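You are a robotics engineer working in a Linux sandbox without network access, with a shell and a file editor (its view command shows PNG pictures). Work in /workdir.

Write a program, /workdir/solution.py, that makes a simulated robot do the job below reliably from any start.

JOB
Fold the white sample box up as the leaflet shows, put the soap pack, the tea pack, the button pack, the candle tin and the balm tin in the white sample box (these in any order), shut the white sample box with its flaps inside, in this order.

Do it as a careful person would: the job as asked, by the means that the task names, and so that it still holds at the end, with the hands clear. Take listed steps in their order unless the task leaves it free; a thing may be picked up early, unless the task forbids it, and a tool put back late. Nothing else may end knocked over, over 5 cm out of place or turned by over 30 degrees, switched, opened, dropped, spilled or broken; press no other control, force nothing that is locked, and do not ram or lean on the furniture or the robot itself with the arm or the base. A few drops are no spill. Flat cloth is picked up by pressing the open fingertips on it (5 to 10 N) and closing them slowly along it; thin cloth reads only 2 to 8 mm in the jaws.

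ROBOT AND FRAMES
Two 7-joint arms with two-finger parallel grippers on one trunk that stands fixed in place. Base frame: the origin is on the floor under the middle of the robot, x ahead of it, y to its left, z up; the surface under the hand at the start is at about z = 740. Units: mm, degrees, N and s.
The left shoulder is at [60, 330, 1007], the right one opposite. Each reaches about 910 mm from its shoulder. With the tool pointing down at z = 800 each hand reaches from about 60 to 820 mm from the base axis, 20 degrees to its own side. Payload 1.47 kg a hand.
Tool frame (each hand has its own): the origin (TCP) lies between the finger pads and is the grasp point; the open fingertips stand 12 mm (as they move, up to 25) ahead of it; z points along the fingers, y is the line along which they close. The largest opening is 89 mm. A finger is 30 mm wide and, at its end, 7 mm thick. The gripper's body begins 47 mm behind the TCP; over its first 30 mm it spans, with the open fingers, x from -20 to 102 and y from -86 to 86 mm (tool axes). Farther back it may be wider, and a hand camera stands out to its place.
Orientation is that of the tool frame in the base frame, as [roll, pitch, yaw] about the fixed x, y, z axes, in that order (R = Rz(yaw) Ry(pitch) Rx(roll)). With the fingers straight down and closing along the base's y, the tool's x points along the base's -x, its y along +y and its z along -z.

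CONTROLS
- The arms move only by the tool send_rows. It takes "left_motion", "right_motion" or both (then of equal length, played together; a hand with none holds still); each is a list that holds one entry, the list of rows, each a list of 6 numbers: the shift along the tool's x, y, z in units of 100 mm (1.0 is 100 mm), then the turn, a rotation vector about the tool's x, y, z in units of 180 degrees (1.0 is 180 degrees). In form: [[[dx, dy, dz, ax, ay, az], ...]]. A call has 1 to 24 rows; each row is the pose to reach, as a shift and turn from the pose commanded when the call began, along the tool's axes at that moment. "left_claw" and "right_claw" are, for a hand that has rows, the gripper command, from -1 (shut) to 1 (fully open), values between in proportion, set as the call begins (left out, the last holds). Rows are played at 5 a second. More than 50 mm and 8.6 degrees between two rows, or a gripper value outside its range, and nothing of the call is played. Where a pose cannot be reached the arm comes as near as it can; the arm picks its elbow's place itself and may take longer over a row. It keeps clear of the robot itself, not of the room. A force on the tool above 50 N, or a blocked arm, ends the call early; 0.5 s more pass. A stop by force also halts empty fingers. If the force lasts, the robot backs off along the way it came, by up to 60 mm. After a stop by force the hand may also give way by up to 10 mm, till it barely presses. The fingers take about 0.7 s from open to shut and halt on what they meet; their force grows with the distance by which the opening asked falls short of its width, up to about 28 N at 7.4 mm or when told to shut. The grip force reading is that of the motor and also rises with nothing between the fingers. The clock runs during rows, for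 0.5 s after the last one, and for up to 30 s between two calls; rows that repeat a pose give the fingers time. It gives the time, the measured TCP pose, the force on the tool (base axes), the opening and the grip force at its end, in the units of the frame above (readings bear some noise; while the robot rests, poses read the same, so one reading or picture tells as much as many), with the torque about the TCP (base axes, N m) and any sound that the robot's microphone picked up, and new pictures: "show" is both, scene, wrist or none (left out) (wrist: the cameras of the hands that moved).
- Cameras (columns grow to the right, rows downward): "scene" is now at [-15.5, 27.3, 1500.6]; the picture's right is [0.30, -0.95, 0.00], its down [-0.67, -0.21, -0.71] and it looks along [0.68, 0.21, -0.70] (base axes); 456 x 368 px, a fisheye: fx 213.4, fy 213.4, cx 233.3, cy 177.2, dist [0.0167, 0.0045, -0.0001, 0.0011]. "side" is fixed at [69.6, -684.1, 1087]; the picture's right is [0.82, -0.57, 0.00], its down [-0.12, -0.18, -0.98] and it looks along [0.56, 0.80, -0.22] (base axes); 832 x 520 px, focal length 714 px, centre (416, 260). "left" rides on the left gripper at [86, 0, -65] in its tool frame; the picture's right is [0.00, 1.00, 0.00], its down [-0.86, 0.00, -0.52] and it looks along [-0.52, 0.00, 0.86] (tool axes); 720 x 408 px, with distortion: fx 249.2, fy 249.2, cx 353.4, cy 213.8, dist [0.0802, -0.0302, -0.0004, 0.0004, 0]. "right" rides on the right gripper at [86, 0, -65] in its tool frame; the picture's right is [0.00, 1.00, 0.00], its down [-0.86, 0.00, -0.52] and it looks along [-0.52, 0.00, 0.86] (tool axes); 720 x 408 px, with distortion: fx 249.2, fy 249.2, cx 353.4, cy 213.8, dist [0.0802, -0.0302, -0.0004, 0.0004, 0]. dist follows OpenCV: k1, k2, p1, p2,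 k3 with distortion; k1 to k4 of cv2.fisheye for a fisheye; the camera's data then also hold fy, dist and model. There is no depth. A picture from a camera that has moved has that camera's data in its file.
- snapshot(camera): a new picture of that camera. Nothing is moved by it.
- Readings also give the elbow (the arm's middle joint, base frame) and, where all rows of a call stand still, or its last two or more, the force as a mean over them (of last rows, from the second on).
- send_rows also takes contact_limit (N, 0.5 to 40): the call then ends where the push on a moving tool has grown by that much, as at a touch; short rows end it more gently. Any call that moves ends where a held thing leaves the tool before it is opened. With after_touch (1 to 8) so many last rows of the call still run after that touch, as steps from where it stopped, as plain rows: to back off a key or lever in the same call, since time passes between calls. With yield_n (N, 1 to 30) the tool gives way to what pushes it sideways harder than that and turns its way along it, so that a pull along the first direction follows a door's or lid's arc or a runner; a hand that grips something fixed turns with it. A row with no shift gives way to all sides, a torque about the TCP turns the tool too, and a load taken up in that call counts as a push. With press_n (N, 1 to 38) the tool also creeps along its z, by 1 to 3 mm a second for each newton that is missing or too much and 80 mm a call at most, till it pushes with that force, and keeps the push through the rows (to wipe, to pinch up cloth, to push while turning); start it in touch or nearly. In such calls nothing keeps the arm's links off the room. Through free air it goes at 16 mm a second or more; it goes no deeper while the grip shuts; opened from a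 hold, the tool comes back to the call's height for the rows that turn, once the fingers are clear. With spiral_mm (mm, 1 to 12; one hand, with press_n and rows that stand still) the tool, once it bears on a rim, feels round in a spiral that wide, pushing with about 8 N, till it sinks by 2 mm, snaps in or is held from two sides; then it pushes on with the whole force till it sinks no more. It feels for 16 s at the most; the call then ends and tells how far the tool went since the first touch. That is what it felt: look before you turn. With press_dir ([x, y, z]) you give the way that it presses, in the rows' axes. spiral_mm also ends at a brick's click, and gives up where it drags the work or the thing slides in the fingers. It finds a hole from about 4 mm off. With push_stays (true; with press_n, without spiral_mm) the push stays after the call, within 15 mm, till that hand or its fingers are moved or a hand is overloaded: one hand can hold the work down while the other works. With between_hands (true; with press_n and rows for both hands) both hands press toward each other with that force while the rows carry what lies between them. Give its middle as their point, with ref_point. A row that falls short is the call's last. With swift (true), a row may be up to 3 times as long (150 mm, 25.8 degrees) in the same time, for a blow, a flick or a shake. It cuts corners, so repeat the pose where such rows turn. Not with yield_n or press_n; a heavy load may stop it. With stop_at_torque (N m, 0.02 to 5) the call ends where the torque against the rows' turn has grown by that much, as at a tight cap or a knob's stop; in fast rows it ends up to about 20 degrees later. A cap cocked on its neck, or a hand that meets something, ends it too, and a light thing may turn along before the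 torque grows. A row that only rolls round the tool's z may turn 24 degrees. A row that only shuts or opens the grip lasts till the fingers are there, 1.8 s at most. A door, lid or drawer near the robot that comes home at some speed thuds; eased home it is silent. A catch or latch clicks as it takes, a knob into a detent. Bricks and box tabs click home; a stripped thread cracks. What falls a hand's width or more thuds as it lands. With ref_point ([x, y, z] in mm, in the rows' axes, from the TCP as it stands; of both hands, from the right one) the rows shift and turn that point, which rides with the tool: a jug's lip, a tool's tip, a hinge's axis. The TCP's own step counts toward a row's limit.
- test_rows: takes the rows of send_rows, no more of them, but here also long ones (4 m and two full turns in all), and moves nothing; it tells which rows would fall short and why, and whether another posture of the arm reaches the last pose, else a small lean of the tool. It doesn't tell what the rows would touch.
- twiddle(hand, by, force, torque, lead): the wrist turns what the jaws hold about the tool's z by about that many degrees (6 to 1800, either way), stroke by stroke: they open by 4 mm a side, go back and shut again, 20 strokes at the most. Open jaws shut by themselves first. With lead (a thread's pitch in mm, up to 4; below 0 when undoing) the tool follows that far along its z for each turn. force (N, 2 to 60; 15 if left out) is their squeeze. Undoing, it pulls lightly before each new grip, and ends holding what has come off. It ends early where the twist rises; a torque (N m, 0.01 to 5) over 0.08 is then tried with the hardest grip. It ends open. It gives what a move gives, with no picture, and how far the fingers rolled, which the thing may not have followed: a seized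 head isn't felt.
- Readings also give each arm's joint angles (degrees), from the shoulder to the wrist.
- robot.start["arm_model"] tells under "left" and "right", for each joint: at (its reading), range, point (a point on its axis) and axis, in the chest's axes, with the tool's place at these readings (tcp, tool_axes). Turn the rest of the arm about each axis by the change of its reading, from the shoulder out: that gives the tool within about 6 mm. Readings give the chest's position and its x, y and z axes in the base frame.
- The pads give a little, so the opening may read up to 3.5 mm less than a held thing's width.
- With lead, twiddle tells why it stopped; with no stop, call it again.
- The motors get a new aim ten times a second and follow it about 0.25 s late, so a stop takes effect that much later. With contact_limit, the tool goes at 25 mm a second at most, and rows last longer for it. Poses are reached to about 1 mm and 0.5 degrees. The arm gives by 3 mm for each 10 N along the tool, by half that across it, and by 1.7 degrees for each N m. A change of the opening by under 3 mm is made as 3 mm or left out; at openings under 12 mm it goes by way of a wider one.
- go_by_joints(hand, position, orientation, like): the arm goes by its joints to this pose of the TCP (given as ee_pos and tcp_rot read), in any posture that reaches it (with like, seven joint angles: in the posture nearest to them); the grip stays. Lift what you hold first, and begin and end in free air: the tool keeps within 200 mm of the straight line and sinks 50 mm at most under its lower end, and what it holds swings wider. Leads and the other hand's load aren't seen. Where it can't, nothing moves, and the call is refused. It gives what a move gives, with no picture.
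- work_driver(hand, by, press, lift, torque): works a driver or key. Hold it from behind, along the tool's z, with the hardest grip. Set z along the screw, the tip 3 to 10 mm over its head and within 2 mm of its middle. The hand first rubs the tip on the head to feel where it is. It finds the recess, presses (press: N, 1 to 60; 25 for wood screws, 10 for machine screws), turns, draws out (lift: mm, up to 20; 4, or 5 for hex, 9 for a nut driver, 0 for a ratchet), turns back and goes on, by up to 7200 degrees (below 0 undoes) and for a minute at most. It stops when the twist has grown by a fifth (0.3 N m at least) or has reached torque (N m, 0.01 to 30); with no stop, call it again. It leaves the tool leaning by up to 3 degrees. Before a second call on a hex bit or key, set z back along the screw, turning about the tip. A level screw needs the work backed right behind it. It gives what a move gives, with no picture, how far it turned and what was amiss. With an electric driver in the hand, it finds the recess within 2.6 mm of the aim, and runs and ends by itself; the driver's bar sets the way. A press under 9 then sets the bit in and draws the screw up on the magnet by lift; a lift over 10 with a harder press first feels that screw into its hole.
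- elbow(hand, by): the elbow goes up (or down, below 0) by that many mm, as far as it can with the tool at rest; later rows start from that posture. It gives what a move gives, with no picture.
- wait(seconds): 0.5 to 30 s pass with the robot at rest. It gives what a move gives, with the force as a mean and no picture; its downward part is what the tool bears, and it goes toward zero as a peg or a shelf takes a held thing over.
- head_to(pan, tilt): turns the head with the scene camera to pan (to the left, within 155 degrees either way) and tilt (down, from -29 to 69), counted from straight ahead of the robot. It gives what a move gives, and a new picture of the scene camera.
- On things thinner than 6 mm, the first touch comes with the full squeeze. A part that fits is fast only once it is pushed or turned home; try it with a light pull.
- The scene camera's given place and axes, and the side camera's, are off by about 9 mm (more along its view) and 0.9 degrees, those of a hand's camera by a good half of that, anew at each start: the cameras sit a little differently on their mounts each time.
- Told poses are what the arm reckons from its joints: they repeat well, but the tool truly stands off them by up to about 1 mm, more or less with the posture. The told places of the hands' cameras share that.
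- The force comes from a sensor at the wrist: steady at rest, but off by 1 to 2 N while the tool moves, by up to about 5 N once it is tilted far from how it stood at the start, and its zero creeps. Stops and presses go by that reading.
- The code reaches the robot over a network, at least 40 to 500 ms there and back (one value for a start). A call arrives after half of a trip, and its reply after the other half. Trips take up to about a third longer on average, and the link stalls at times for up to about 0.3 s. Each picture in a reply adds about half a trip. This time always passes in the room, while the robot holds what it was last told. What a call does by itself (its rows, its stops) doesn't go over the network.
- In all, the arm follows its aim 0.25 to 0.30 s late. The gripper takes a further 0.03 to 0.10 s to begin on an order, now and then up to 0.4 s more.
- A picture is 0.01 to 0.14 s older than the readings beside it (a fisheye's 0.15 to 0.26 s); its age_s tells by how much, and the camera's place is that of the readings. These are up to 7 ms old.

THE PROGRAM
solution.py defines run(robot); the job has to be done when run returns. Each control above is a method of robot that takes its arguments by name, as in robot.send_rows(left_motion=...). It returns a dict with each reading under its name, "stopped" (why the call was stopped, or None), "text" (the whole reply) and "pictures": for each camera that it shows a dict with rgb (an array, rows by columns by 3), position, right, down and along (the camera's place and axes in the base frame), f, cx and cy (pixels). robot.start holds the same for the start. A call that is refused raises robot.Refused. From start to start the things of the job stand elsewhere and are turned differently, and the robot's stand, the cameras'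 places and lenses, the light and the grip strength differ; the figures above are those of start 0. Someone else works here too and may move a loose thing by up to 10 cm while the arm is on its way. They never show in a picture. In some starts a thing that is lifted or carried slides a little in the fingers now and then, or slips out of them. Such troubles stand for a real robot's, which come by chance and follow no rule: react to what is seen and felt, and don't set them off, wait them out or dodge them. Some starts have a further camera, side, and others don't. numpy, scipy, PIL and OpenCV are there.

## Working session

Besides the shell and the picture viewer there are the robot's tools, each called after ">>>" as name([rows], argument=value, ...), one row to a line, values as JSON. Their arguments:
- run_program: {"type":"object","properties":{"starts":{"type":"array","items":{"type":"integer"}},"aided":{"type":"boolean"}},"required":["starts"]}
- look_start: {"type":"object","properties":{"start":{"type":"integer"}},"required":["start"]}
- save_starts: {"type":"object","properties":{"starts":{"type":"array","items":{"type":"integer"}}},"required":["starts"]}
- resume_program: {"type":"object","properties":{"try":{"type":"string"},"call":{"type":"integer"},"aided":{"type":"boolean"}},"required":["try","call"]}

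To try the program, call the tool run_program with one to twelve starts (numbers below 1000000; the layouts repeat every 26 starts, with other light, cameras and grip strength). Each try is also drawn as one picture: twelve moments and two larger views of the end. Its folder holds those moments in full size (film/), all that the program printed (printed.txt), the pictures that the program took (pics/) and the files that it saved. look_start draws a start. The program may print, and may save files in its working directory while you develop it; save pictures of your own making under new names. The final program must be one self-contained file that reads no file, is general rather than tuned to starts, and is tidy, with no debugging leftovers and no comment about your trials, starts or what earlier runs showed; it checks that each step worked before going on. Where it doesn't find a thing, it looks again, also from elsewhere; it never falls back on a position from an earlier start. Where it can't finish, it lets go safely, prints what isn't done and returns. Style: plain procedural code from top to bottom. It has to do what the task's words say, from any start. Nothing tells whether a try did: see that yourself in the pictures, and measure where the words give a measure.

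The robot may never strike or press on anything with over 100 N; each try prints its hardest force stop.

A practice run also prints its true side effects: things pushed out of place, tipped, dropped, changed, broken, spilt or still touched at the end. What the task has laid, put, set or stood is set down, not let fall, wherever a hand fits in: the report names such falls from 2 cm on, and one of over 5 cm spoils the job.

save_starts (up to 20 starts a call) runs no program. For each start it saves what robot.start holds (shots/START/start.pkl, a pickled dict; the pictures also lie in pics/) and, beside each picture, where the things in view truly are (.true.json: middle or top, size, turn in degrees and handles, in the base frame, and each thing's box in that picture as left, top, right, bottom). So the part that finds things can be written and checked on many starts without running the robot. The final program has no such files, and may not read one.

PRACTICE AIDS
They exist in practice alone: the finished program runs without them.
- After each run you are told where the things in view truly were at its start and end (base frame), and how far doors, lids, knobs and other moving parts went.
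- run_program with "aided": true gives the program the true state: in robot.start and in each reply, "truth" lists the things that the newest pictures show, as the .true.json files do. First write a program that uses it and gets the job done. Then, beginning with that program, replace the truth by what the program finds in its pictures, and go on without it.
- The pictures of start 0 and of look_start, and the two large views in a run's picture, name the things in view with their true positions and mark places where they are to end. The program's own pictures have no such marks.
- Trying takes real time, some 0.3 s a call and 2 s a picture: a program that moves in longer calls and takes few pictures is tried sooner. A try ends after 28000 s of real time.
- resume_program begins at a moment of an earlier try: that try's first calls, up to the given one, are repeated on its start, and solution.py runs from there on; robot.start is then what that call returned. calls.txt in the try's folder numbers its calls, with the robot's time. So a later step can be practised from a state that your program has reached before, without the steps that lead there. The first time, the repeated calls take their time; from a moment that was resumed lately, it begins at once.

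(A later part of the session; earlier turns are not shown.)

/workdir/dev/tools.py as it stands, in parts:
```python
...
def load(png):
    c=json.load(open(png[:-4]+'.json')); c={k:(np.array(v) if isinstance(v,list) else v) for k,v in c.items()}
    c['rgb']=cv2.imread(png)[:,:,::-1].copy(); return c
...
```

View /workdir/v/o.png

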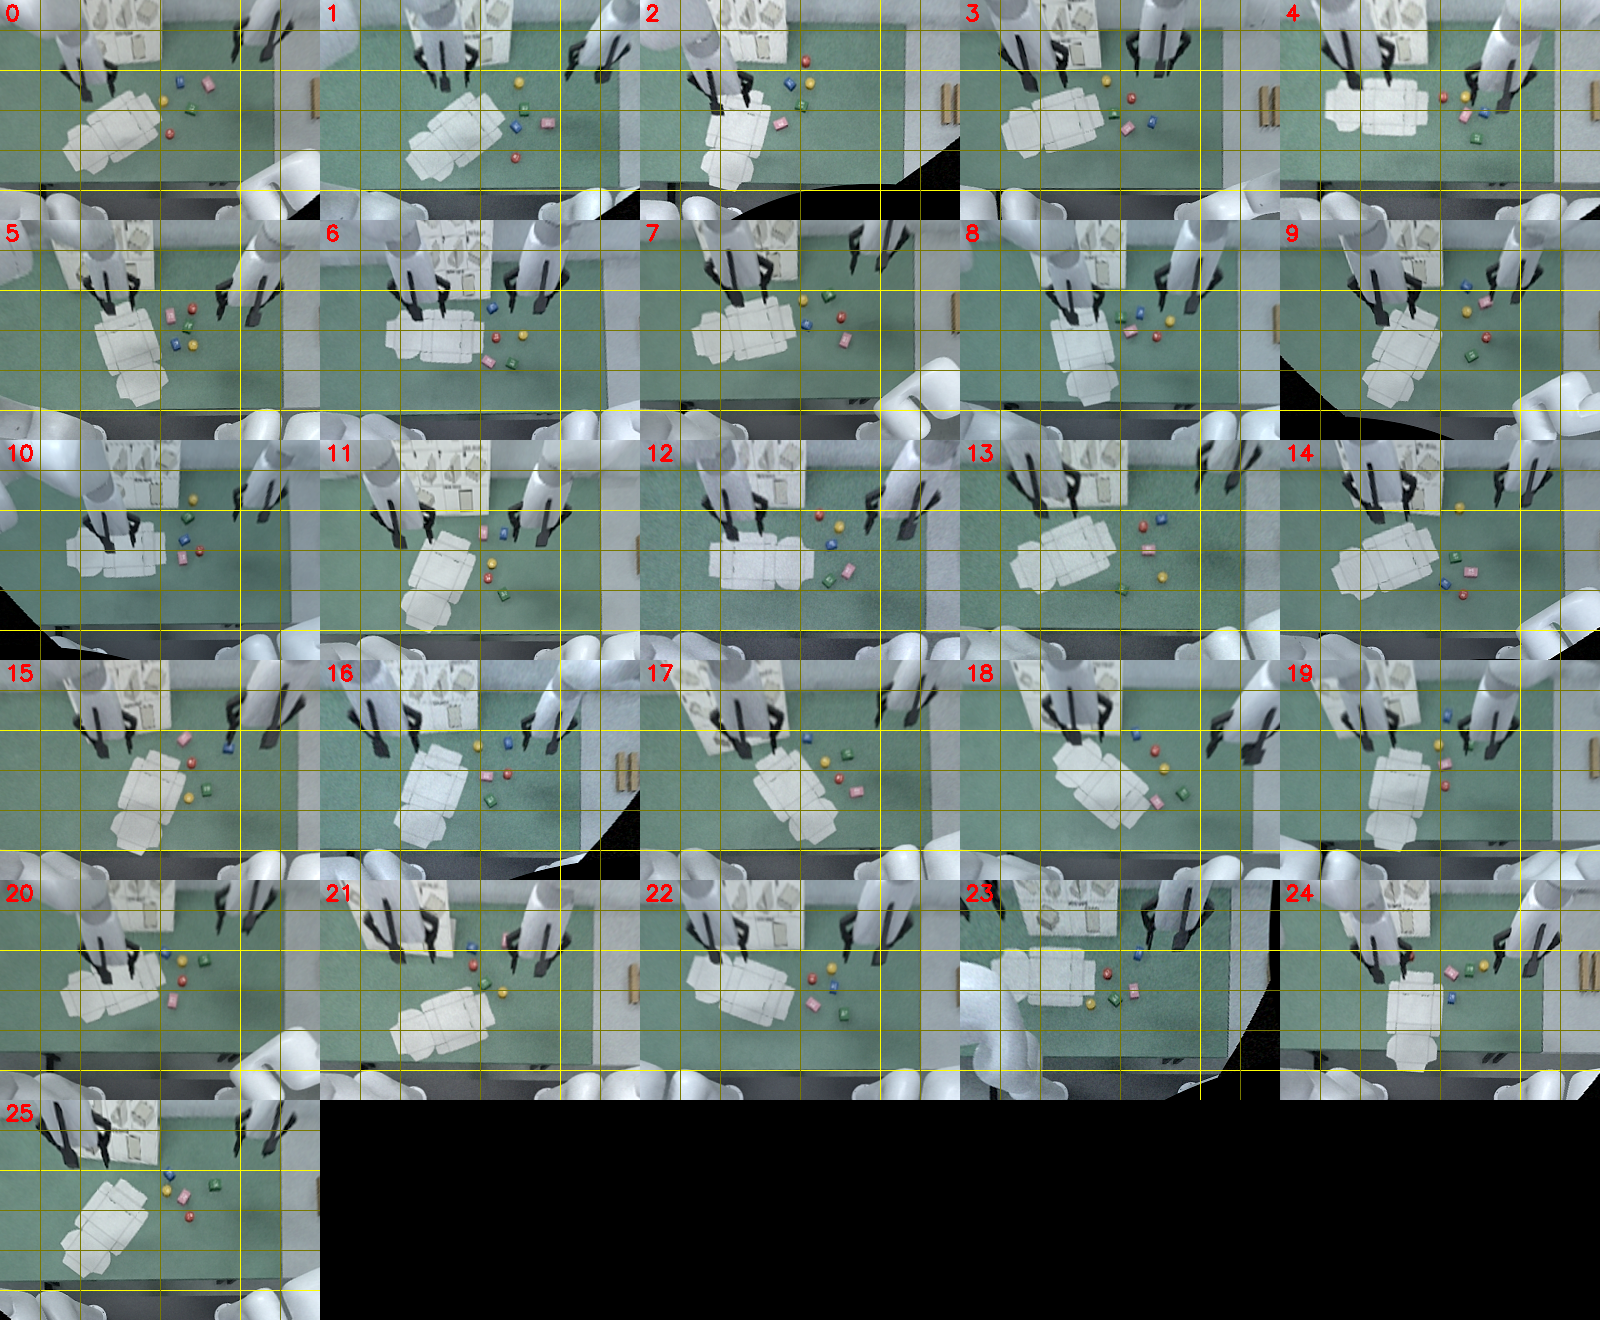

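```bash
cd /workdir; ls; ls dev runs; cat dev/lib0.py; cat dev/kin.py
```

```text
dev
pics
runs
shots
solution.py
start0
v
dev:
e1.py
fitc.py
kin.py
lib.py
lib0.py
tools.py

runs:
003_start0
004_start0
005_start0
006_start16
007_start16
008_start16
009_start16
010_start16
011_start16
012_start16
013_start16
014_start16
015_start16
016_start16
import numpy as np, cv2, json, pickle
from scipy.spatial.transform import Rotation as Rot
np.set_printoptions(precision=1, suppress=True, linewidth=200)
S = {}

def rot_of(rpy): return Rot.from_euler('xyz', rpy, degrees=True).as_matrix()
def rpy_of(R): return Rot.from_matrix(R).as_euler('xyz', degrees=True)
def about(axis, deg):
    a = np.array(axis, float); return Rot.from_rotvec(a/np.linalg.norm(a)*np.radians(deg)).as_matrix()
DOWN = np.diag([-1., 1., -1.])
def note(r):
    S['last'] = r
    if 'truth' in r and r['truth']:
        tr = r['truth']
        S['truth_raw'] = tr
    return r
def measured(h):
    r = S['last']; return np.array(r[h+'_ee_pos'], float), rot_of(r[h+'_tcp_rot'])
def begin(robot):
    S['robot'] = robot; note(robot.start); S['model'] = robot.start.get('arm_model', MODEL); S['chest'] = np.array([0, 0, 1007.])
    S['cmd'] = {h: measured(h) for h in ('left', 'right')}
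def lerp(a, b, t):
    rv = Rot.from_matrix(a[1].T @ b[1]).as_rotvec()
    return a[0] + (b[0]-a[0])*t, a[1] @ Rot.from_rotvec(rv*t).as_matrix()
def gap(a, b):
    return np.linalg.norm(a[0]-b[0]), np.degrees(Rot.from_matrix(a[1].T @ b[1]).magnitude())
def row_of(c, p):
    return [float(v) for v in np.r_[c[1].T @ (p[0]-c[0])/100, Rot.from_matrix(c[1].T @ p[1]).as_rotvec()/np.pi]]
def play(paths, step=40, turn=8, claw=None, **kw):
    """paths: {hand: [pose,...]} equal length"""
    hands = list(paths); n = len(paths[hands[0]])
    rows = {h: [] for h in hands}; prev = {h: S['cmd'][h] for h in hands}
    for i in range(n):
        k = 1
        for h in hands:
            d, a = gap(prev[h], paths[h][i]); k = max(k, int(np.ceil(d/step)), int(np.ceil(a/turn)))
        for h in hands:
            rows[h] += [lerp(prev[h], paths[h][i], (j+1)/k) for j in range(k)]; prev[h] = paths[h][i]
    N = len(rows[hands[0]]); i = 0
    show = kw.pop('show', None)
    while i < N:
        j = i
        while j < min(N, i+24) and all(gap(S['cmd'][h], rows[h][j])[1] < 170 for h in hands): j += 1
        a = dict(kw)
        for h in hands:
            a[h+'_motion'] = [[row_of(S['cmd'][h], p) for p in rows[h][i:j]]]
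            if claw and h in claw: a[h+'_claw'] = float(claw[h])
        if show and j == N: a['show'] = show
        r = note(S['robot'].send_rows(**a))
        for h in hands: S['cmd'][h] = rows[h][j-1]
        if r['stopped']:
            for h in hands: S['cmd'][h] = measured(h)
            if 'as was asked' not in r['stopped']: print('stopped:', r['stopped'])
            return r
        for h in hands:
            d, a_ = gap(measured(h), S['cmd'][h])
            if 'out of reach' not in r['text'] and d > 1.3 and np.linalg.norm(r[h+'_force']) < 1.2: S['cmd'][h] = (measured(h)[0], S['cmd'][h][1])
            if 'out of reach' in r['text'] and (d > 3 or a_ > 2):
                print('SHORT', h, round(d,1), round(a_,1), r[h+'_joint angles'], [l for l in r['text'].split('\n') if ':' not in l[:24] and 'allow' not in l])
                raise SystemExit
        i = j
    return r
def move(h, p, R=None, claw=None, **kw):
    if R is None: R = S['cmd'][h][1]
    return play({h: [(np.array(p, float), R)]}, claw=None if claw is None else {h: claw}, **kw)
def snap(cam):
    r = S['robot'].snapshot(camera=cam)
    return r
PRE = 'white sample box'
def things(r):
    t = r.get('truth') or []
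    if isinstance(t, dict): t = t.get('things', [])
    return {x['name']: x for x in t}
def set_box(xy, yaw):
    S['bo'] = np.array([xy[0], xy[1], 740.]); S['bR'] = about([0,0,1], yaw); S['yaw'] = yaw
def true_box(r):
    b = things(r)[PRE]; set_box(b['centre'][:2], b['yaw']); return b
def W(p): return S['bo'] + S['bR'] @ np.array(p, float)
def B(p): return S['bR'].T @ (np.array(p, float) - S['bo'])
def tip_len(w): return float(np.interp(w, [0, 21.6, 44.8, 67, 88.8], [24.6, 25.3, 23.7, 19.5, 12.6]))
def ori(cam, lean=0, side=0):
    """box-frame orientation: camera toward heading cam (deg); body leans toward heading `side` by `lean`"""
    R = about([0,0,1], cam-180) @ DOWN
    s = np.radians(side)
    return about([-np.sin(s), np.cos(s), 0], lean) @ R
def pose(p, R, pt=(0,0,24.6)):
    Rw = S['bR'] @ R
    return W(p) - Rw @ np.array(pt, float), Rw
def go(h, poses, claw=None, **kw):
    if isinstance(poses, tuple): poses = [poses]
    return play({h: poses}, claw=None if claw is None else {h: claw}, **kw)
def fbox(h): return S['bR'].T @ np.array(S['last'][h+'_force'])
def tipbox(h, pt=(0,0,24.6)):
    p, R = measured(h); return B(p + R @ np.array(pt, float))
SHORT = {'left side':'LS','right side':'RS','left front ear':'LF','right front ear':'RF','left back ear':'LB','right back ear':'RB','front wall':'FW','wall top':'WT','inner wall':'IW','back wall':'BW','lid':'LID','left lid wing':'LW','right lid wing':'RW','lid flap':'FL'}
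def state(label='', cams=('side',), hands=()):
    T = {}
    for c in cams: T.update(things(snap(c)))
    s = ' '.join('%s=%.0f' % (v, T[PRE+' '+k]['now']) for k, v in SHORT.items() if PRE+' '+k in T and abs(T[PRE+' '+k]['now']) > 0.5)
    miss = [v for k, v in SHORT.items() if PRE+' '+k not in T]
    b = T.get(PRE)
    bs = '' if not b else ' box %s %.0f tilt %s' % (B(b['centre']).round(0), b['yaw']-S['yaw'], b.get('tilt'))
    print(label, '|', s, '|' + bs, '?'+','.join(miss), ' '.join('%s %s F%s' % (h[0], tipbox(h), fbox(h)) for h in hands))
    return T
MODEL = {'left': {'at': [80.57, -20.38, -58.61, 122.31, -18.43, 69.58, -149.57], 'range': [[-175.0, 175.0], [-116.0, 118.0], [-175.0, 175.0], [-3.0, 181.0], [-175.0, 175.0], [-95.0, 178.0], [-175.0, 175.0]], 'point': [[60.0, 330.0, 0.0], [60.0, 330.0, 0.0], [43.3, 430.6, 274.7], [91.7, 412.7, 284.2], [403.5, 259.2, 234.0], [403.5, 259.2, 234.0], [469.2, 220.8, 137.1]], 'axis': [[0.0, 0.0, -1.0], [0.9865, 0.1638, 0.0], [0.057, -0.3435, -0.9374], [0.3828, 0.8747, -0.2972], [-0.8098, 0.4725, 0.3478], [0.5037, 0.8639, -0.0008], [-0.0007, 0.0014, 1.0]], 'slides': [False, False, False, False, False, False, False], 'tcp': [469.3, 220.6, -12.7], 'tool_axes': [[-1.0, -0.0033, -0.0007], [-0.0033, 1.0, -0.0014], [0.0007, -0.0014, -1.0]]}, 'right': {'at': [-60.73, 36.85, 84.52, 98.98, -37.38, 79.54, -149.7], 'range': [[-175.0, 175.0], [-116.0, 118.0], [-175.0, 175.0], [-3.0, 181.0], [-175.0, 175.0], [-95.0, 178.0], [-175.0, 175.0]], 'point': [[60.0, -330.0, 0.0], [60.0, -330.0, 0.0], [145.9, -483.3, 234.5], [193.5, -461.2, 231.4], [517.6, -326.1, 229.9], [517.6, -326.1, 229.9], [583.2, -287.8, 132.9]], 'axis': [[0.0, 0.0, 1.0], [0.8723, 0.4889, 0.0], [0.2932, -0.5232, 0.8002], [-0.3062, 0.7415, 0.597], [0.8489, 0.4965, -0.1814],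 [-0.5049, 0.8632, 0.0], [0.0001, 0.0001, -1.0]], 'slides': [False, False, False, False, False, False, False], 'tcp': [583.2, -287.8, -16.9], 'tool_axes': [[-1.0, -0.0004, -0.0001], [-0.0004, 1.0, 0.0001], [0.0001, 0.0001, -1.0]]}}
def extra(r): return [l for l in r['text'].split('\n') if not l.startswith(('left', 'right', 'chest', 'head', 'time'))]
def hold(h, n=12, rows=3, d=None):
    R = S['cmd'][h][1]
    a = {h+'_motion': [[[0.]*6]*rows], 'press_n': n, 'push_stays': True, 'press_dir': [float(v) for v in R.T @ (np.array([0,0,-1.]) if d is None else d)]}
    r = note(S['robot'].send_rows(**a)); S['cmd'][h] = measured(h)
    return r
def press(h, shifts, n, d, **kw):
    """shifts and d in box frame, from the present pose"""
    R = S['cmd'][h][1]; M = R.T @ S['bR']
    a = {h+'_motion': [[[float(v) for v in M @ np.array(s, float)/100] + [0., 0., 0.] for s in shifts]], 'press_n': n, 'press_dir': [float(v) for v in M @ np.array(d, float)]}
    r = note(S['robot'].send_rows(**a, **kw)); S['cmd'][h] = (measured(h)[0], R)
    if r['stopped']: print(r['stopped'])
    return r
def hold2(h, n=25):
    R = S['cmd'][h][1]; dn = [float(v) for v in R.T @ np.array([0,0,-1.])]
    shift = np.zeros(3); last = None
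    for f, k in ((n*0.3, 5), (n*0.65, 3), (n, 3), (n, 2)):
        rows = [[float(v) for v in R.T @ shift*min(1, (i+1)/2)/100] + [0.]*3 for i in range(k)]
        r = note(S['robot'].send_rows(**{h+'_motion': [rows]}, press_n=f, push_stays=True, press_dir=dn))
        F = np.array(r[h+'_force']); print('  hold', shift, F, tipbox(h))
        shift = np.r_[F[:2], 0]/4.0
    S['cmd'][h] = (measured(h)[0], R)
    return r

def rodrigues(a, t):
    K = np.array([[0, -a[2], a[1]], [a[2], 0, -a[0]], [-a[1], a[0], 0]])
    return np.eye(3) + np.sin(t)*K + (1-np.cos(t))*K@K
def fk(h, q):
    m = S['model'][h]; R = np.eye(3); t = S['chest'].copy(); pts = []; axs = []
    for i in range(7):
        a = np.array(m['axis'][i]); a = a/np.linalg.norm(a); p = np.array(m['point'][i])
        pts.append(R@p+t); axs.append(R@a)
        Q = rodrigues(a, np.radians(q[i]-m['at'][i])); t = R@(p-Q@p)+t; R = R@Q
    return R@np.array(m['tcp'])+t, R@np.array(m['tool_axes']).T, np.array(pts), np.array(axs)
def ik(h, target, q, iters=60, pull=0.15):
    rng = np.array(S['model'][h]['range']); q = np.array(q, float); mid = rng.mean(1); half = (rng[:,1]-rng[:,0])/2
    for it in range(iters):
        p, R, pts, axs = fk(h, q)
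        e = np.r_[(target[0]-p)/300, Rot.from_matrix(target[1]@R.T).as_rotvec()]
        J = np.vstack([np.cross(axs, p-pts).T/300, axs.T])
        Ji = J.T@np.linalg.inv(J@J.T+1e-4*np.eye(6))
        g = -((q-mid)/half)**7*3
        g[:3] += np.cross(axs[:3], pts[3]-pts[:3])[:, 2]/300
        dq = Ji@e + (np.eye(7)-Ji@J)@g*(pull if it < iters-6 else 0)
        dq *= min(1, 0.35/np.abs(dq).max()) if np.abs(dq).max() > 0 else 1
        q = np.clip(q+np.degrees(dq), rng[:,0]+1, rng[:,1]-1)
    p, R, pts, axs = fk(h, q); d, a = gap((p, R), target)
    return q, d+5*a, float(np.min(half-np.abs(q-mid))), pts[3]
def posture(h, target):
    best = None
    s = 1 if h == 'left' else -1
    for j7 in (-120, 0, 120):
        q, err, margin, el = ik(h, target, [20*s, 10, 0, 90, 0, 75, j7])
        sc = -err*10 + min(margin, 35) + el[2]/20
        if best is None or sc > best[0]: best = (sc, q, err, margin, el)
    return best[1:]
def travel(h, target):
    q, err, margin, el = posture(h, target)
    r = note(S['robot'].go_by_joints(hand=h, position=[float(v) for v in target[0]], orientation=[float(v) for v in rpy_of(target[1])], like=[float(v) for v in q]))
    S['cmd'][h] = target
    d, a = gap(measured(h), target)
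    if d > 3 or a > 1.5 or err > 2 or margin < 15: print('travel', h, 'off', round(d,1), round(a,1), 'ik', q, round(err,1), round(margin), r[h+'_joint angles'], r['stopped'])
    return r
```

```bash
cd /workdir; cat dev/e1.py; cat dev/tools.py; ls runs/016*; ls runs/014*; nproc; free -g
```

```text
def run(robot):
    begin(robot); set_box([526,228], 71)
    L, Rr = 'left', 'right'
    RR = ori(180, 0); pt = (-15,0,24.6)
    def free(label):
        go(Rr, pose(tipbox(Rr, pt)*[0,0,1]+[-150,0,0], RR, pt), step=10); state(label, ('right',), hands=(Rr,))
    def at(a):
        t = np.radians(a); return pose([-86.5-42*np.cos(t)-1.3*np.sin(t), 0, 1.3+42*np.sin(t)-1.3*np.cos(t)], RR, pt)
    for a, dwell in ((132, 0), (132, 10), (132, 30), (132, 60), (132, 150)):
        go(Rr, [at(b) for b in np.arange(70, a+1, 7)]+[at(a)]); state(a, ('right',), hands=(Rr,))
        for k in range(0, dwell, 30): note(robot.wait(seconds=min(30, dwell)))
        print(dwell, fbox(Rr))
        go(Rr, [at(b) for b in np.arange(a, 60, -7)]); free('   free')
    robot.wait(seconds=30); state('   30 s', ('right',))
    go(Rr, pose([-150,0,75], RR, pt)); go(Rr, pose([-45,0,75], RR, pt)); go(Rr, pose([-45,0,40], RR, pt))
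    p2 = (15,0,24.6)
    def back(a):
        t = np.radians(a); return pose([-86.5-42*np.cos(t)+1.3*np.sin(t), 0, 1.3+42*np.sin(t)+1.3*np.cos(t)], RR, p2)
    for a in (60, 35, 10):
        go(Rr, [back(b) for b in np.arange(95, a, -7)]+[back(a)]); state(a, ('right',), hands=(Rr,))
        go(Rr, [back(b) for b in np.arange(a, 100, 7)]); state('   free', ('right',), hands=(Rr,))
import numpy as np, cv2, json
def load(png):
    c=json.load(open(png[:-4]+'.json')); c={k:(np.array(v) if isinstance(v,list) else v) for k,v in c.items()}
    c['rgb']=cv2.imread(png)[:,:,::-1].copy(); return c
def project(c,P):
    P=np.asarray(P,float)-c['position']
    x,y,z=P@c['right'],P@c['down'],P@c['along']
    m=c.get('model'); fy=c.get('fy',c['f'])
    if m=='fisheye':
        r=np.hypot(x,y)+1e-9; t=np.arctan2(r,z); k=c['dist']
        td=t*(1+k[0]*t**2+k[1]*t**4+k[2]*t**6+k[3]*t**8); u,v=x/r*td,y/r*td
    else:
        z=np.maximum(z,1e-3); u,v=x/z,y/z
        if m=='radial':
            k1,k2,p1,p2,k3=c['dist']; r2=u*u+v*v; bad=r2>3.0; g=1+k1*r2+k2*r2*r2+k3*r2**3
            u,v=u*g+2*p1*u*v+p2*(r2+2*u*u), v*g+p1*(r2+2*v*v)+2*p2*u*v
            u=np.where(bad,1e3,u)
    return np.stack([c['cx']+c['f']*u,c['cy']+fy*v],-1)
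def ortho(c,org,yaw,xr,yr,z,res):
    xs=np.arange(xr[0],xr[1],res); ys=np.arange(yr[1],yr[0],-res); X,Y=np.meshgrid(xs,ys)
    a=np.radians(yaw); P=np.stack([org[0]+X*np.cos(a)-Y*np.sin(a),org[1]+X*np.sin(a)+Y*np.cos(a),np.full_like(X,z)],-1)
    uv=project(c,P).astype('float32'); return cv2.remap(c['rgb'],uv[...,0],uv[...,1],cv2.INTER_CUBIC)
def bright(im,top=235):
    im=im.astype(float); im=im/np.percentile(im,99.5); return np.clip(np.clip(im,0,2)**0.8*top,0,255).astype('uint8')
def save(name,rgb): cv2.imwrite('/workdir/v/'+name+'.png',np.ascontiguousarray(rgb[:,:,::-1]))
calls.txt
film
film.png
pics
printed.txt
solution.py
calls.txt
comp.pkl
film
film.png
pics
printed.txt
solution.py
2
               total        used        free      shared  buff/cache   available
Mem:               3           0           3           0           0           3
Swap:              0           0           0
```

View /workdir/start0/pics/000_side.png

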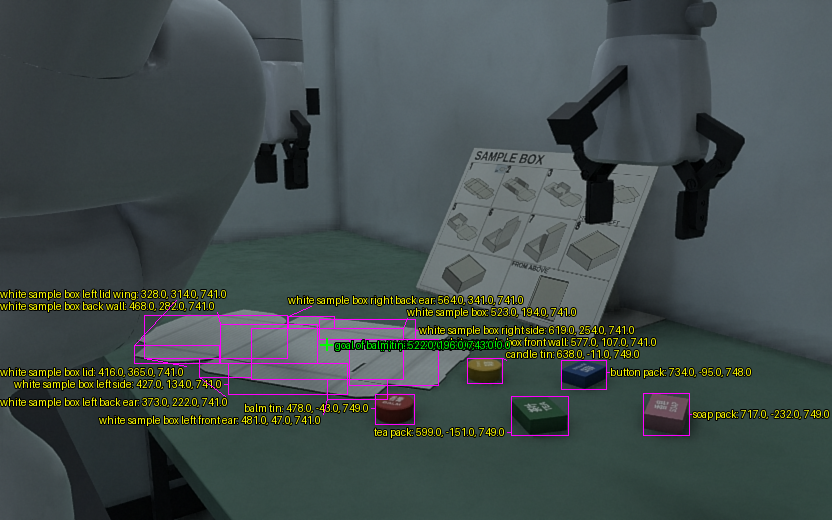

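```bash
cd /workdir; cat runs/014_start16/solution.py | sed -n '/^def run/,$p'; cat runs/014_start16/calls.txt | head -60; cat runs/014_start16/printed.txt; python3 -c "
import json;d=json.load(open('shots/16/pics/000_scene.true.json'));print(json.dumps(d)[:3500])"; ls v
```

```text
def run(robot):
    begin(robot); true_box(robot.start)
    L, Rr = 'left', 'right'
    bo, bR = S['bo'], S['bR']; data = []
    for xy, R in (([400,-330], ori(0)), ([700,-330], ori(90)), ([560,-250], ori(45, 30, 270))):
        set_box(xy, 0)
        travel(Rr, pose([0,0,60], R))
        go(Rr, pose([0,0,12], R), claw=-1)
        for p in ([0,0,3],[0,0,-3],[0,0,-7],[-4,0,-7],[-7,0,-7],[-4,3,-7],[-4,-3,-7],[-3,0,-3]):
            r = go(Rr, [pose(p, R)]*3, step=3)
            data.append((S['cmd'][Rr], measured(Rr), r['right_force'], r['right_torque'], r['right_joint angles']))
        go(Rr, pose([0,0,60], R))
    pickle.dump(data, open('comp.pkl', 'wb'))
    go(Rr, pose([0,0,150], R))
    S['bo'], S['bR'], S['yaw'] = bo, bR, 71
    RL = ori(-45); RR = ori(180, 0); pt = (-15,0,24.6)
    travel(L, pose([65,0,60], RL))
    travel(Rr, pose([-170,0,120], RR))
    play({L: [pose([65,0,40], RL)], Rr: [pose([-170,0,40], RR)]}, claw={L:-1, Rr:-1}, step=20)
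    play({L: [pose([65,0,6], RL)], Rr: [pose([-144,0,4], RR, pt)]}, step=20)
    hold2(L, 32)
    r = press(Rr, [(0,0,0)]*6, 3, (0,0,-1)); print(tipbox(Rr, pt), fbox(Rr))
    n = 14
    r = press(Rr, [(0,0,0)]*6, n, (1,0,0)); print(tipbox(Rr, pt), fbox(Rr))
    r = press(Rr, [(53.3*(1-np.cos(t)),0,2+53.3*np.sin(t)) for t in np.radians(np.arange(4,53,4))], n, (1,0,0))
    T = state(n, ('right',), hands=(L, Rr))
    true_box(snap('right'))
    p = tipbox(Rr, pt); go(Rr, pose(p+[-22,0,-20], RR, pt), step=3); state('rel', ('right',), hands=(Rr,))
    def at(a):
        t = np.radians(a); z = min(40, 53.3*np.sin(t)-12)
        return pose([-86.5-53.3*np.cos(t)-1.3 if a < 90 else -88-(z-1.3)/np.tan(t), 0, z], RR, pt)
    last = 35
    for a in (70, 90, 105, 115, 125):
        go(Rr, [at(b) for b in np.arange(last, a+1, 5)]); state(a, ('right',), hands=(Rr,))
        go(Rr, [at(b) for b in np.arange(a, a-11, -5)]); state('  -10', ('right',), hands=(Rr,))
        go(Rr, [at(b) for b in np.arange(a-10, a-41, -5)]); state('  -40', ('right',), hands=(Rr,))
        last = a-40
    robot.wait(seconds=20); state('wait', ('right',))
1 4.1 s go_by_joints
2 5.7 s send_rows
3 7.3 s send_rows
4 8.8 s send_rows
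5 10.3 s send_rows
6 11.8 s send_rows
7 13.1 s send_rows
8 14.5 s send_rows
9 16.0 s send_rows
10 17.5 s send_rows
11 18.7 s send_rows
12 21.3 s go_by_joints
13 22.4 s send_rows
14 24.1 s send_rows
15 25.5 s send_rows
16 27.0 s send_rows
17 28.5 s send_rows
18 29.8 s send_rows
19 31.2 s send_rows
20 32.9 s send_rows
21 34.3 s send_rows
22 35.4 s send_rows
23 37.2 s go_by_joints
24 38.2 s send_rows
25 39.9 s send_rows
26 41.4 s send_rows
27 42.9 s send_rows
28 44.3 s send_rows
29 45.6 s send_rows
30 47.1 s send_rows
31 48.5 s send_rows
32 50.0 s send_rows
33 51.2 s send_rows
34 52.5 s send_rows
35 57.0 s go_by_joints
36 62.0 s go_by_joints
37 63.5 s send_rows
38 64.5 s send_rows
39 66.2 s send_rows
40 67.5 s send_rows
41 68.8 s send_rows
42 69.9 s send_rows
43 71.7 s send_rows
44 73.6 s send_rows
45 76.9 s send_rows
46 77.0 s snapshot
47 77.3 s snapshot
48 80.1 s send_rows
49 80.2 s snapshot
50 82.6 s send_rows
51 82.8 s snapshot
52 84.2 s send_rows
53 84.3 s snapshot
54 86.5 s send_rows
55 86.7 s snapshot
56 90.0 s send_rows
57 90.2 s snapshot
58 91.6 s send_rows
59 91.7 s snapshot
60 93.9 s send_rows
  hold [0. 0. 0.] [-3.8  0.3  9.9] [65.5 -0.6  2.5]
  hold [-0.9  0.1  0. ] [-7.3  1.1 20.9] [65.5 -1.2  2.3]
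  hold [-1.8  0.3  0. ] [-10.7   1.2  32.1] [65.4 -1.3  1.9]
  hold [-2.7  0.3  0. ] [-4.9 -0.1 29.4] [65.5 -1.3  2. ]
[-144.4    0.3   -0.3] [-1.6  1.   3.9]
[-138.7   -0.2   -0.3] [-13.6   3.   10.9]
14 | LS=52 | box [ 3. -2.  1.] 0 tilt 0 ?IW,LID,LW,RW,FL l [67.3 -2.   2.1] F[ 1.5  4.2 31.8] r [-132.1   -1.6   42.2] F[-8.2 -0.6  4.7]
rel | LS=24 | box [0. 0. 1.] 0 tilt 0 ?IW,LID,LW,RW,FL r [-153.4    2.7   22. ] F[0.1 0.  0.6]
70 | LS=67 | box [0. 0. 1.] 0 tilt 0 ?IW,LID,LW,RW,FL r [-123.1   -1.3   37.5] F[-3.5 -0.6  1.5]
  -10 | LS=58 | box [0. 0. 1.] 0 tilt 0 ?IW,LID,LW,RW,FL r [-130.4   -0.5   33.3] F[-2.  -1.2 -0.1]
  -40 | LS=32 | box [0. 0. 1.] 0 tilt 0 ?IW,LID,LW,RW,FL r [-148.5    0.1   14.2] F[0.3 0.2 0.3]
90 | LS=88 | box [0. 0. 1.] 0 tilt 0 ?IW,LID,LW,RW,FL r [-104.4   -1.1   39.8] F[-3.  -0.8  1.2]
  -10 | LS=80 | box [0. 0. 1.] 0 tilt 0 ?IW,LID,LW,RW,FL r [-111.8    0.    39.5] F[-1.4 -0.5 -0.4]
  -40 | LS=49 | box [0. 0. 1.] 0 tilt 0 ?IW,LID,LW,RW,FL r [-136.8    0.4   28.9] F[ 0.2  0.1 -0.1]
105 | LS=104 | box [0. 0. 1.] 0 tilt 0 ?IW,LID,LW,RW,FL r [-93.2  -0.6  38.9] F[-3.3 -0.5  1.3]
  -10 | LS=94 | box [0. 0. 1.] 0 tilt 0 ?IW,LID,LW,RW,FL r [-100.4   -0.4   39.8] F[-2.1 -0.5  0.4]
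  -40 | LS=65 | box [0. 0. 1.] 0 tilt 0 ?IW,LID,LW,RW,FL r [-124.9   -0.7   36. ] F[-1.   0.1  0.7]
115 | LS=116 | box [0. 0. 1.] 0 tilt 0 ?IW,LID,LW,RW,FL r [-86.3  -0.3  35.7] F[-2.9  0.9  2. ]
  -10 | LS=106 | box [0. 0. 1.] 0 tilt 0 ?IW,LID,LW,RW,FL r [-92.5  -0.6  38.2] F[-2.1  0.3 -0.6]
  -40 | LS=76 | box [0. 0. 1.] 0 tilt 0 ?IW,LID,LW,RW,FL r [-115.7   -0.5   39.3] F[-0.9 -0.2  0.1]
125 | LS=126 | box [0. 0. 1.] 0 tilt 0 ?IW,LID,LW,RW,FL r [-80.4  -0.7  32.6] F[-2.3  1.   2.7]
  -10 | LS=116 | box [0. 0. 1.] 0 tilt 0 ?IW,LID,LW,RW,FL r [-86.1  -0.4  35.9] F[-1.9  0.5  1.2]
  -40 | LS=86 | box [0. 0. 1.] 0 tilt 0 ?IW,LID,LW,RW,FL r [-106.2   -0.2   39.9] F[-0.6  0.2  0.3]
wait | LS=86 | box [ 0. -1.  1.] 0 tilt 0 ?IW,LID,LW,RW,FL 
{"time_s": 0.0, "things": [{"name": "white sample box", "centre": [522.0, 226.0, 741.0], "size": [173.0, 153.0, 3.0], "yaw": 71.0, "tilt": 0, "foot_top_z": [740.0, 743.0], "box": [231, 207, 282, 248]}, {"name": "soap pack", "centre": [562.0, -31.0, 749.0], "size": [62.0, 40.0, 18.0], "yaw": 84.0, "tilt": 0, "foot_top_z": [740.0, 758.0], "box": [304, 232, 321, 248]}, {"name": "white sample box inside", "top": [520.0, 227.0, 743.0], "size": [146.0, 116.0], "yaw": 71.0}, {"name": "tea pack", "centre": [442.0, -53.0, 749.0], "size": [56.0, 44.0, 18.0], "yaw": 34.0, "tilt": 0, "foot_top_z": [740.0, 758.0], "box": [301, 255, 318, 273]}, {"name": "button pack", "centre": [729.0, -140.0, 748.0], "size": [50.0, 36.0, 17.0], "yaw": 12.0, "tilt": 0, "foot_top_z": [740.0, 757.0], "box": [336, 215, 346, 227]}, {"name": "candle tin", "centre": [708.0, 10.0, 749.0], "size": [45.0, 45.0, 18.0], "yaw": 114.0, "tilt": 0, "foot_top_z": [740.0, 758.0], "box": [307, 208, 317, 218]}, {"name": "balm tin", "centre": [575.0, -137.0, 749.0], "size": [45.0, 45.0,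 18.0], "yaw": 24.0, "tilt": 0, "foot_top_z": [740.0, 758.0], "box": [329, 239, 341, 251]}, {"name": "white sample box back wall", "centre": [425.0, 261.0, 741.0], "moves": "turns", "axis": [0.33, 0.94, 0.0], "pivot": [450.0, 252.0, 741.0], "now": -0.0, "shut_open": [90.0, 0.0], "box": [221, 223, 258, 256]}, {"name": "white sample box lid", "centre": [332.0, 293.0, 741.0], "moves": "turns", "axis": [0.33, 0.94, 0.0], "pivot": [400.0, 269.0, 741.0], "now": 0.0, "shut_open": [90.0, 0.0], "box": [194, 230, 248, 276]}, {"name": "white sample box left back ear", "centre": [388.0, 154.0, 741.0], "handles": [[370.0, 171.0, 741.0]], "moves": "turns", "axis": [0.33, 0.94, 0.0], "pivot": [415.0, 143.0, 741.0], "now": 0.0, "shut_open": [90.0, 0.0], "box": [249, 249, 267, 264]}, {"name": "white sample box left lid wing", "centre": [295.0, 198.0, 741.0], "handles": [[278.0, 186.0, 741.0]], "moves": "turns", "axis": [-0.94, 0.33, 0.0], "pivot": [305.0, 216.0, 741.0], "now": 0.0, "shut_open": [90.0, 0.0], "box": [221, 256, 248, 282]}, {"name": "white sample box right back ear", "centre": [463.0, 367.0, 741.0], "handles": [[440.0, 371.0, 741.0]], "moves": "turns", "axis": [0.33, 0.94, 0.0], "pivot": [491.0, 358.0, 741.0], "now": 0.0, "shut_open": [90.0, 0.0], "box": [214, 217, 230, 230]}, {"name": "white sample box right lid wing", "centre": [363.0, 391.0, 741.0], "handles": [[357.0, 411.0, 741.0]], "moves": "turns", "axis": [0.94, -0.33, 0.0], "pivot": [359.0, 371.0, 741.0], "now": 0.0, "shut_open": [90.0, 0.0], "box": [193, 229, 220, 248]}, {"name": "white sample box left front ear", "centre": [581.0, 86.0, 741.0], "handles": [[606.0, 88.0, 741.0]], "moves": "turns", "axis": [-0.33, -0.94, 0.0], "pivot": [553.0, 95.0, 741.0], "now": -0.0, "shut_open": [90.0, 0.0], "box": [282, 221, 295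, 236]}, {"name": "white sample box left side", "centre": [484.0, 120.0, 741.0], "moves": "turns", "axis": [-0.94, 0.33, 0.0], "pivot": [493.0, 145.0, 741.0], "now": -0.0, "shut_open": [90.0, 0.0], "box": [259, 228, 289, 256]}, {"name": "white sample box lid flap", "centre": [244.0, 324.0, 741.0], "handles": [[230.0, 329.0, 741.0]], "moves": "turns", "axis": [0.33, 0.94, 0.0], "pivot": [265.0, 317.0, 741.0], "now": 0.0, "shut_open": [90.0, 0.0], "box": [189, 250, 219, 282]}]}
all.png
leaf0.png
left0.png
o.png
scene0.png
side0.png
```

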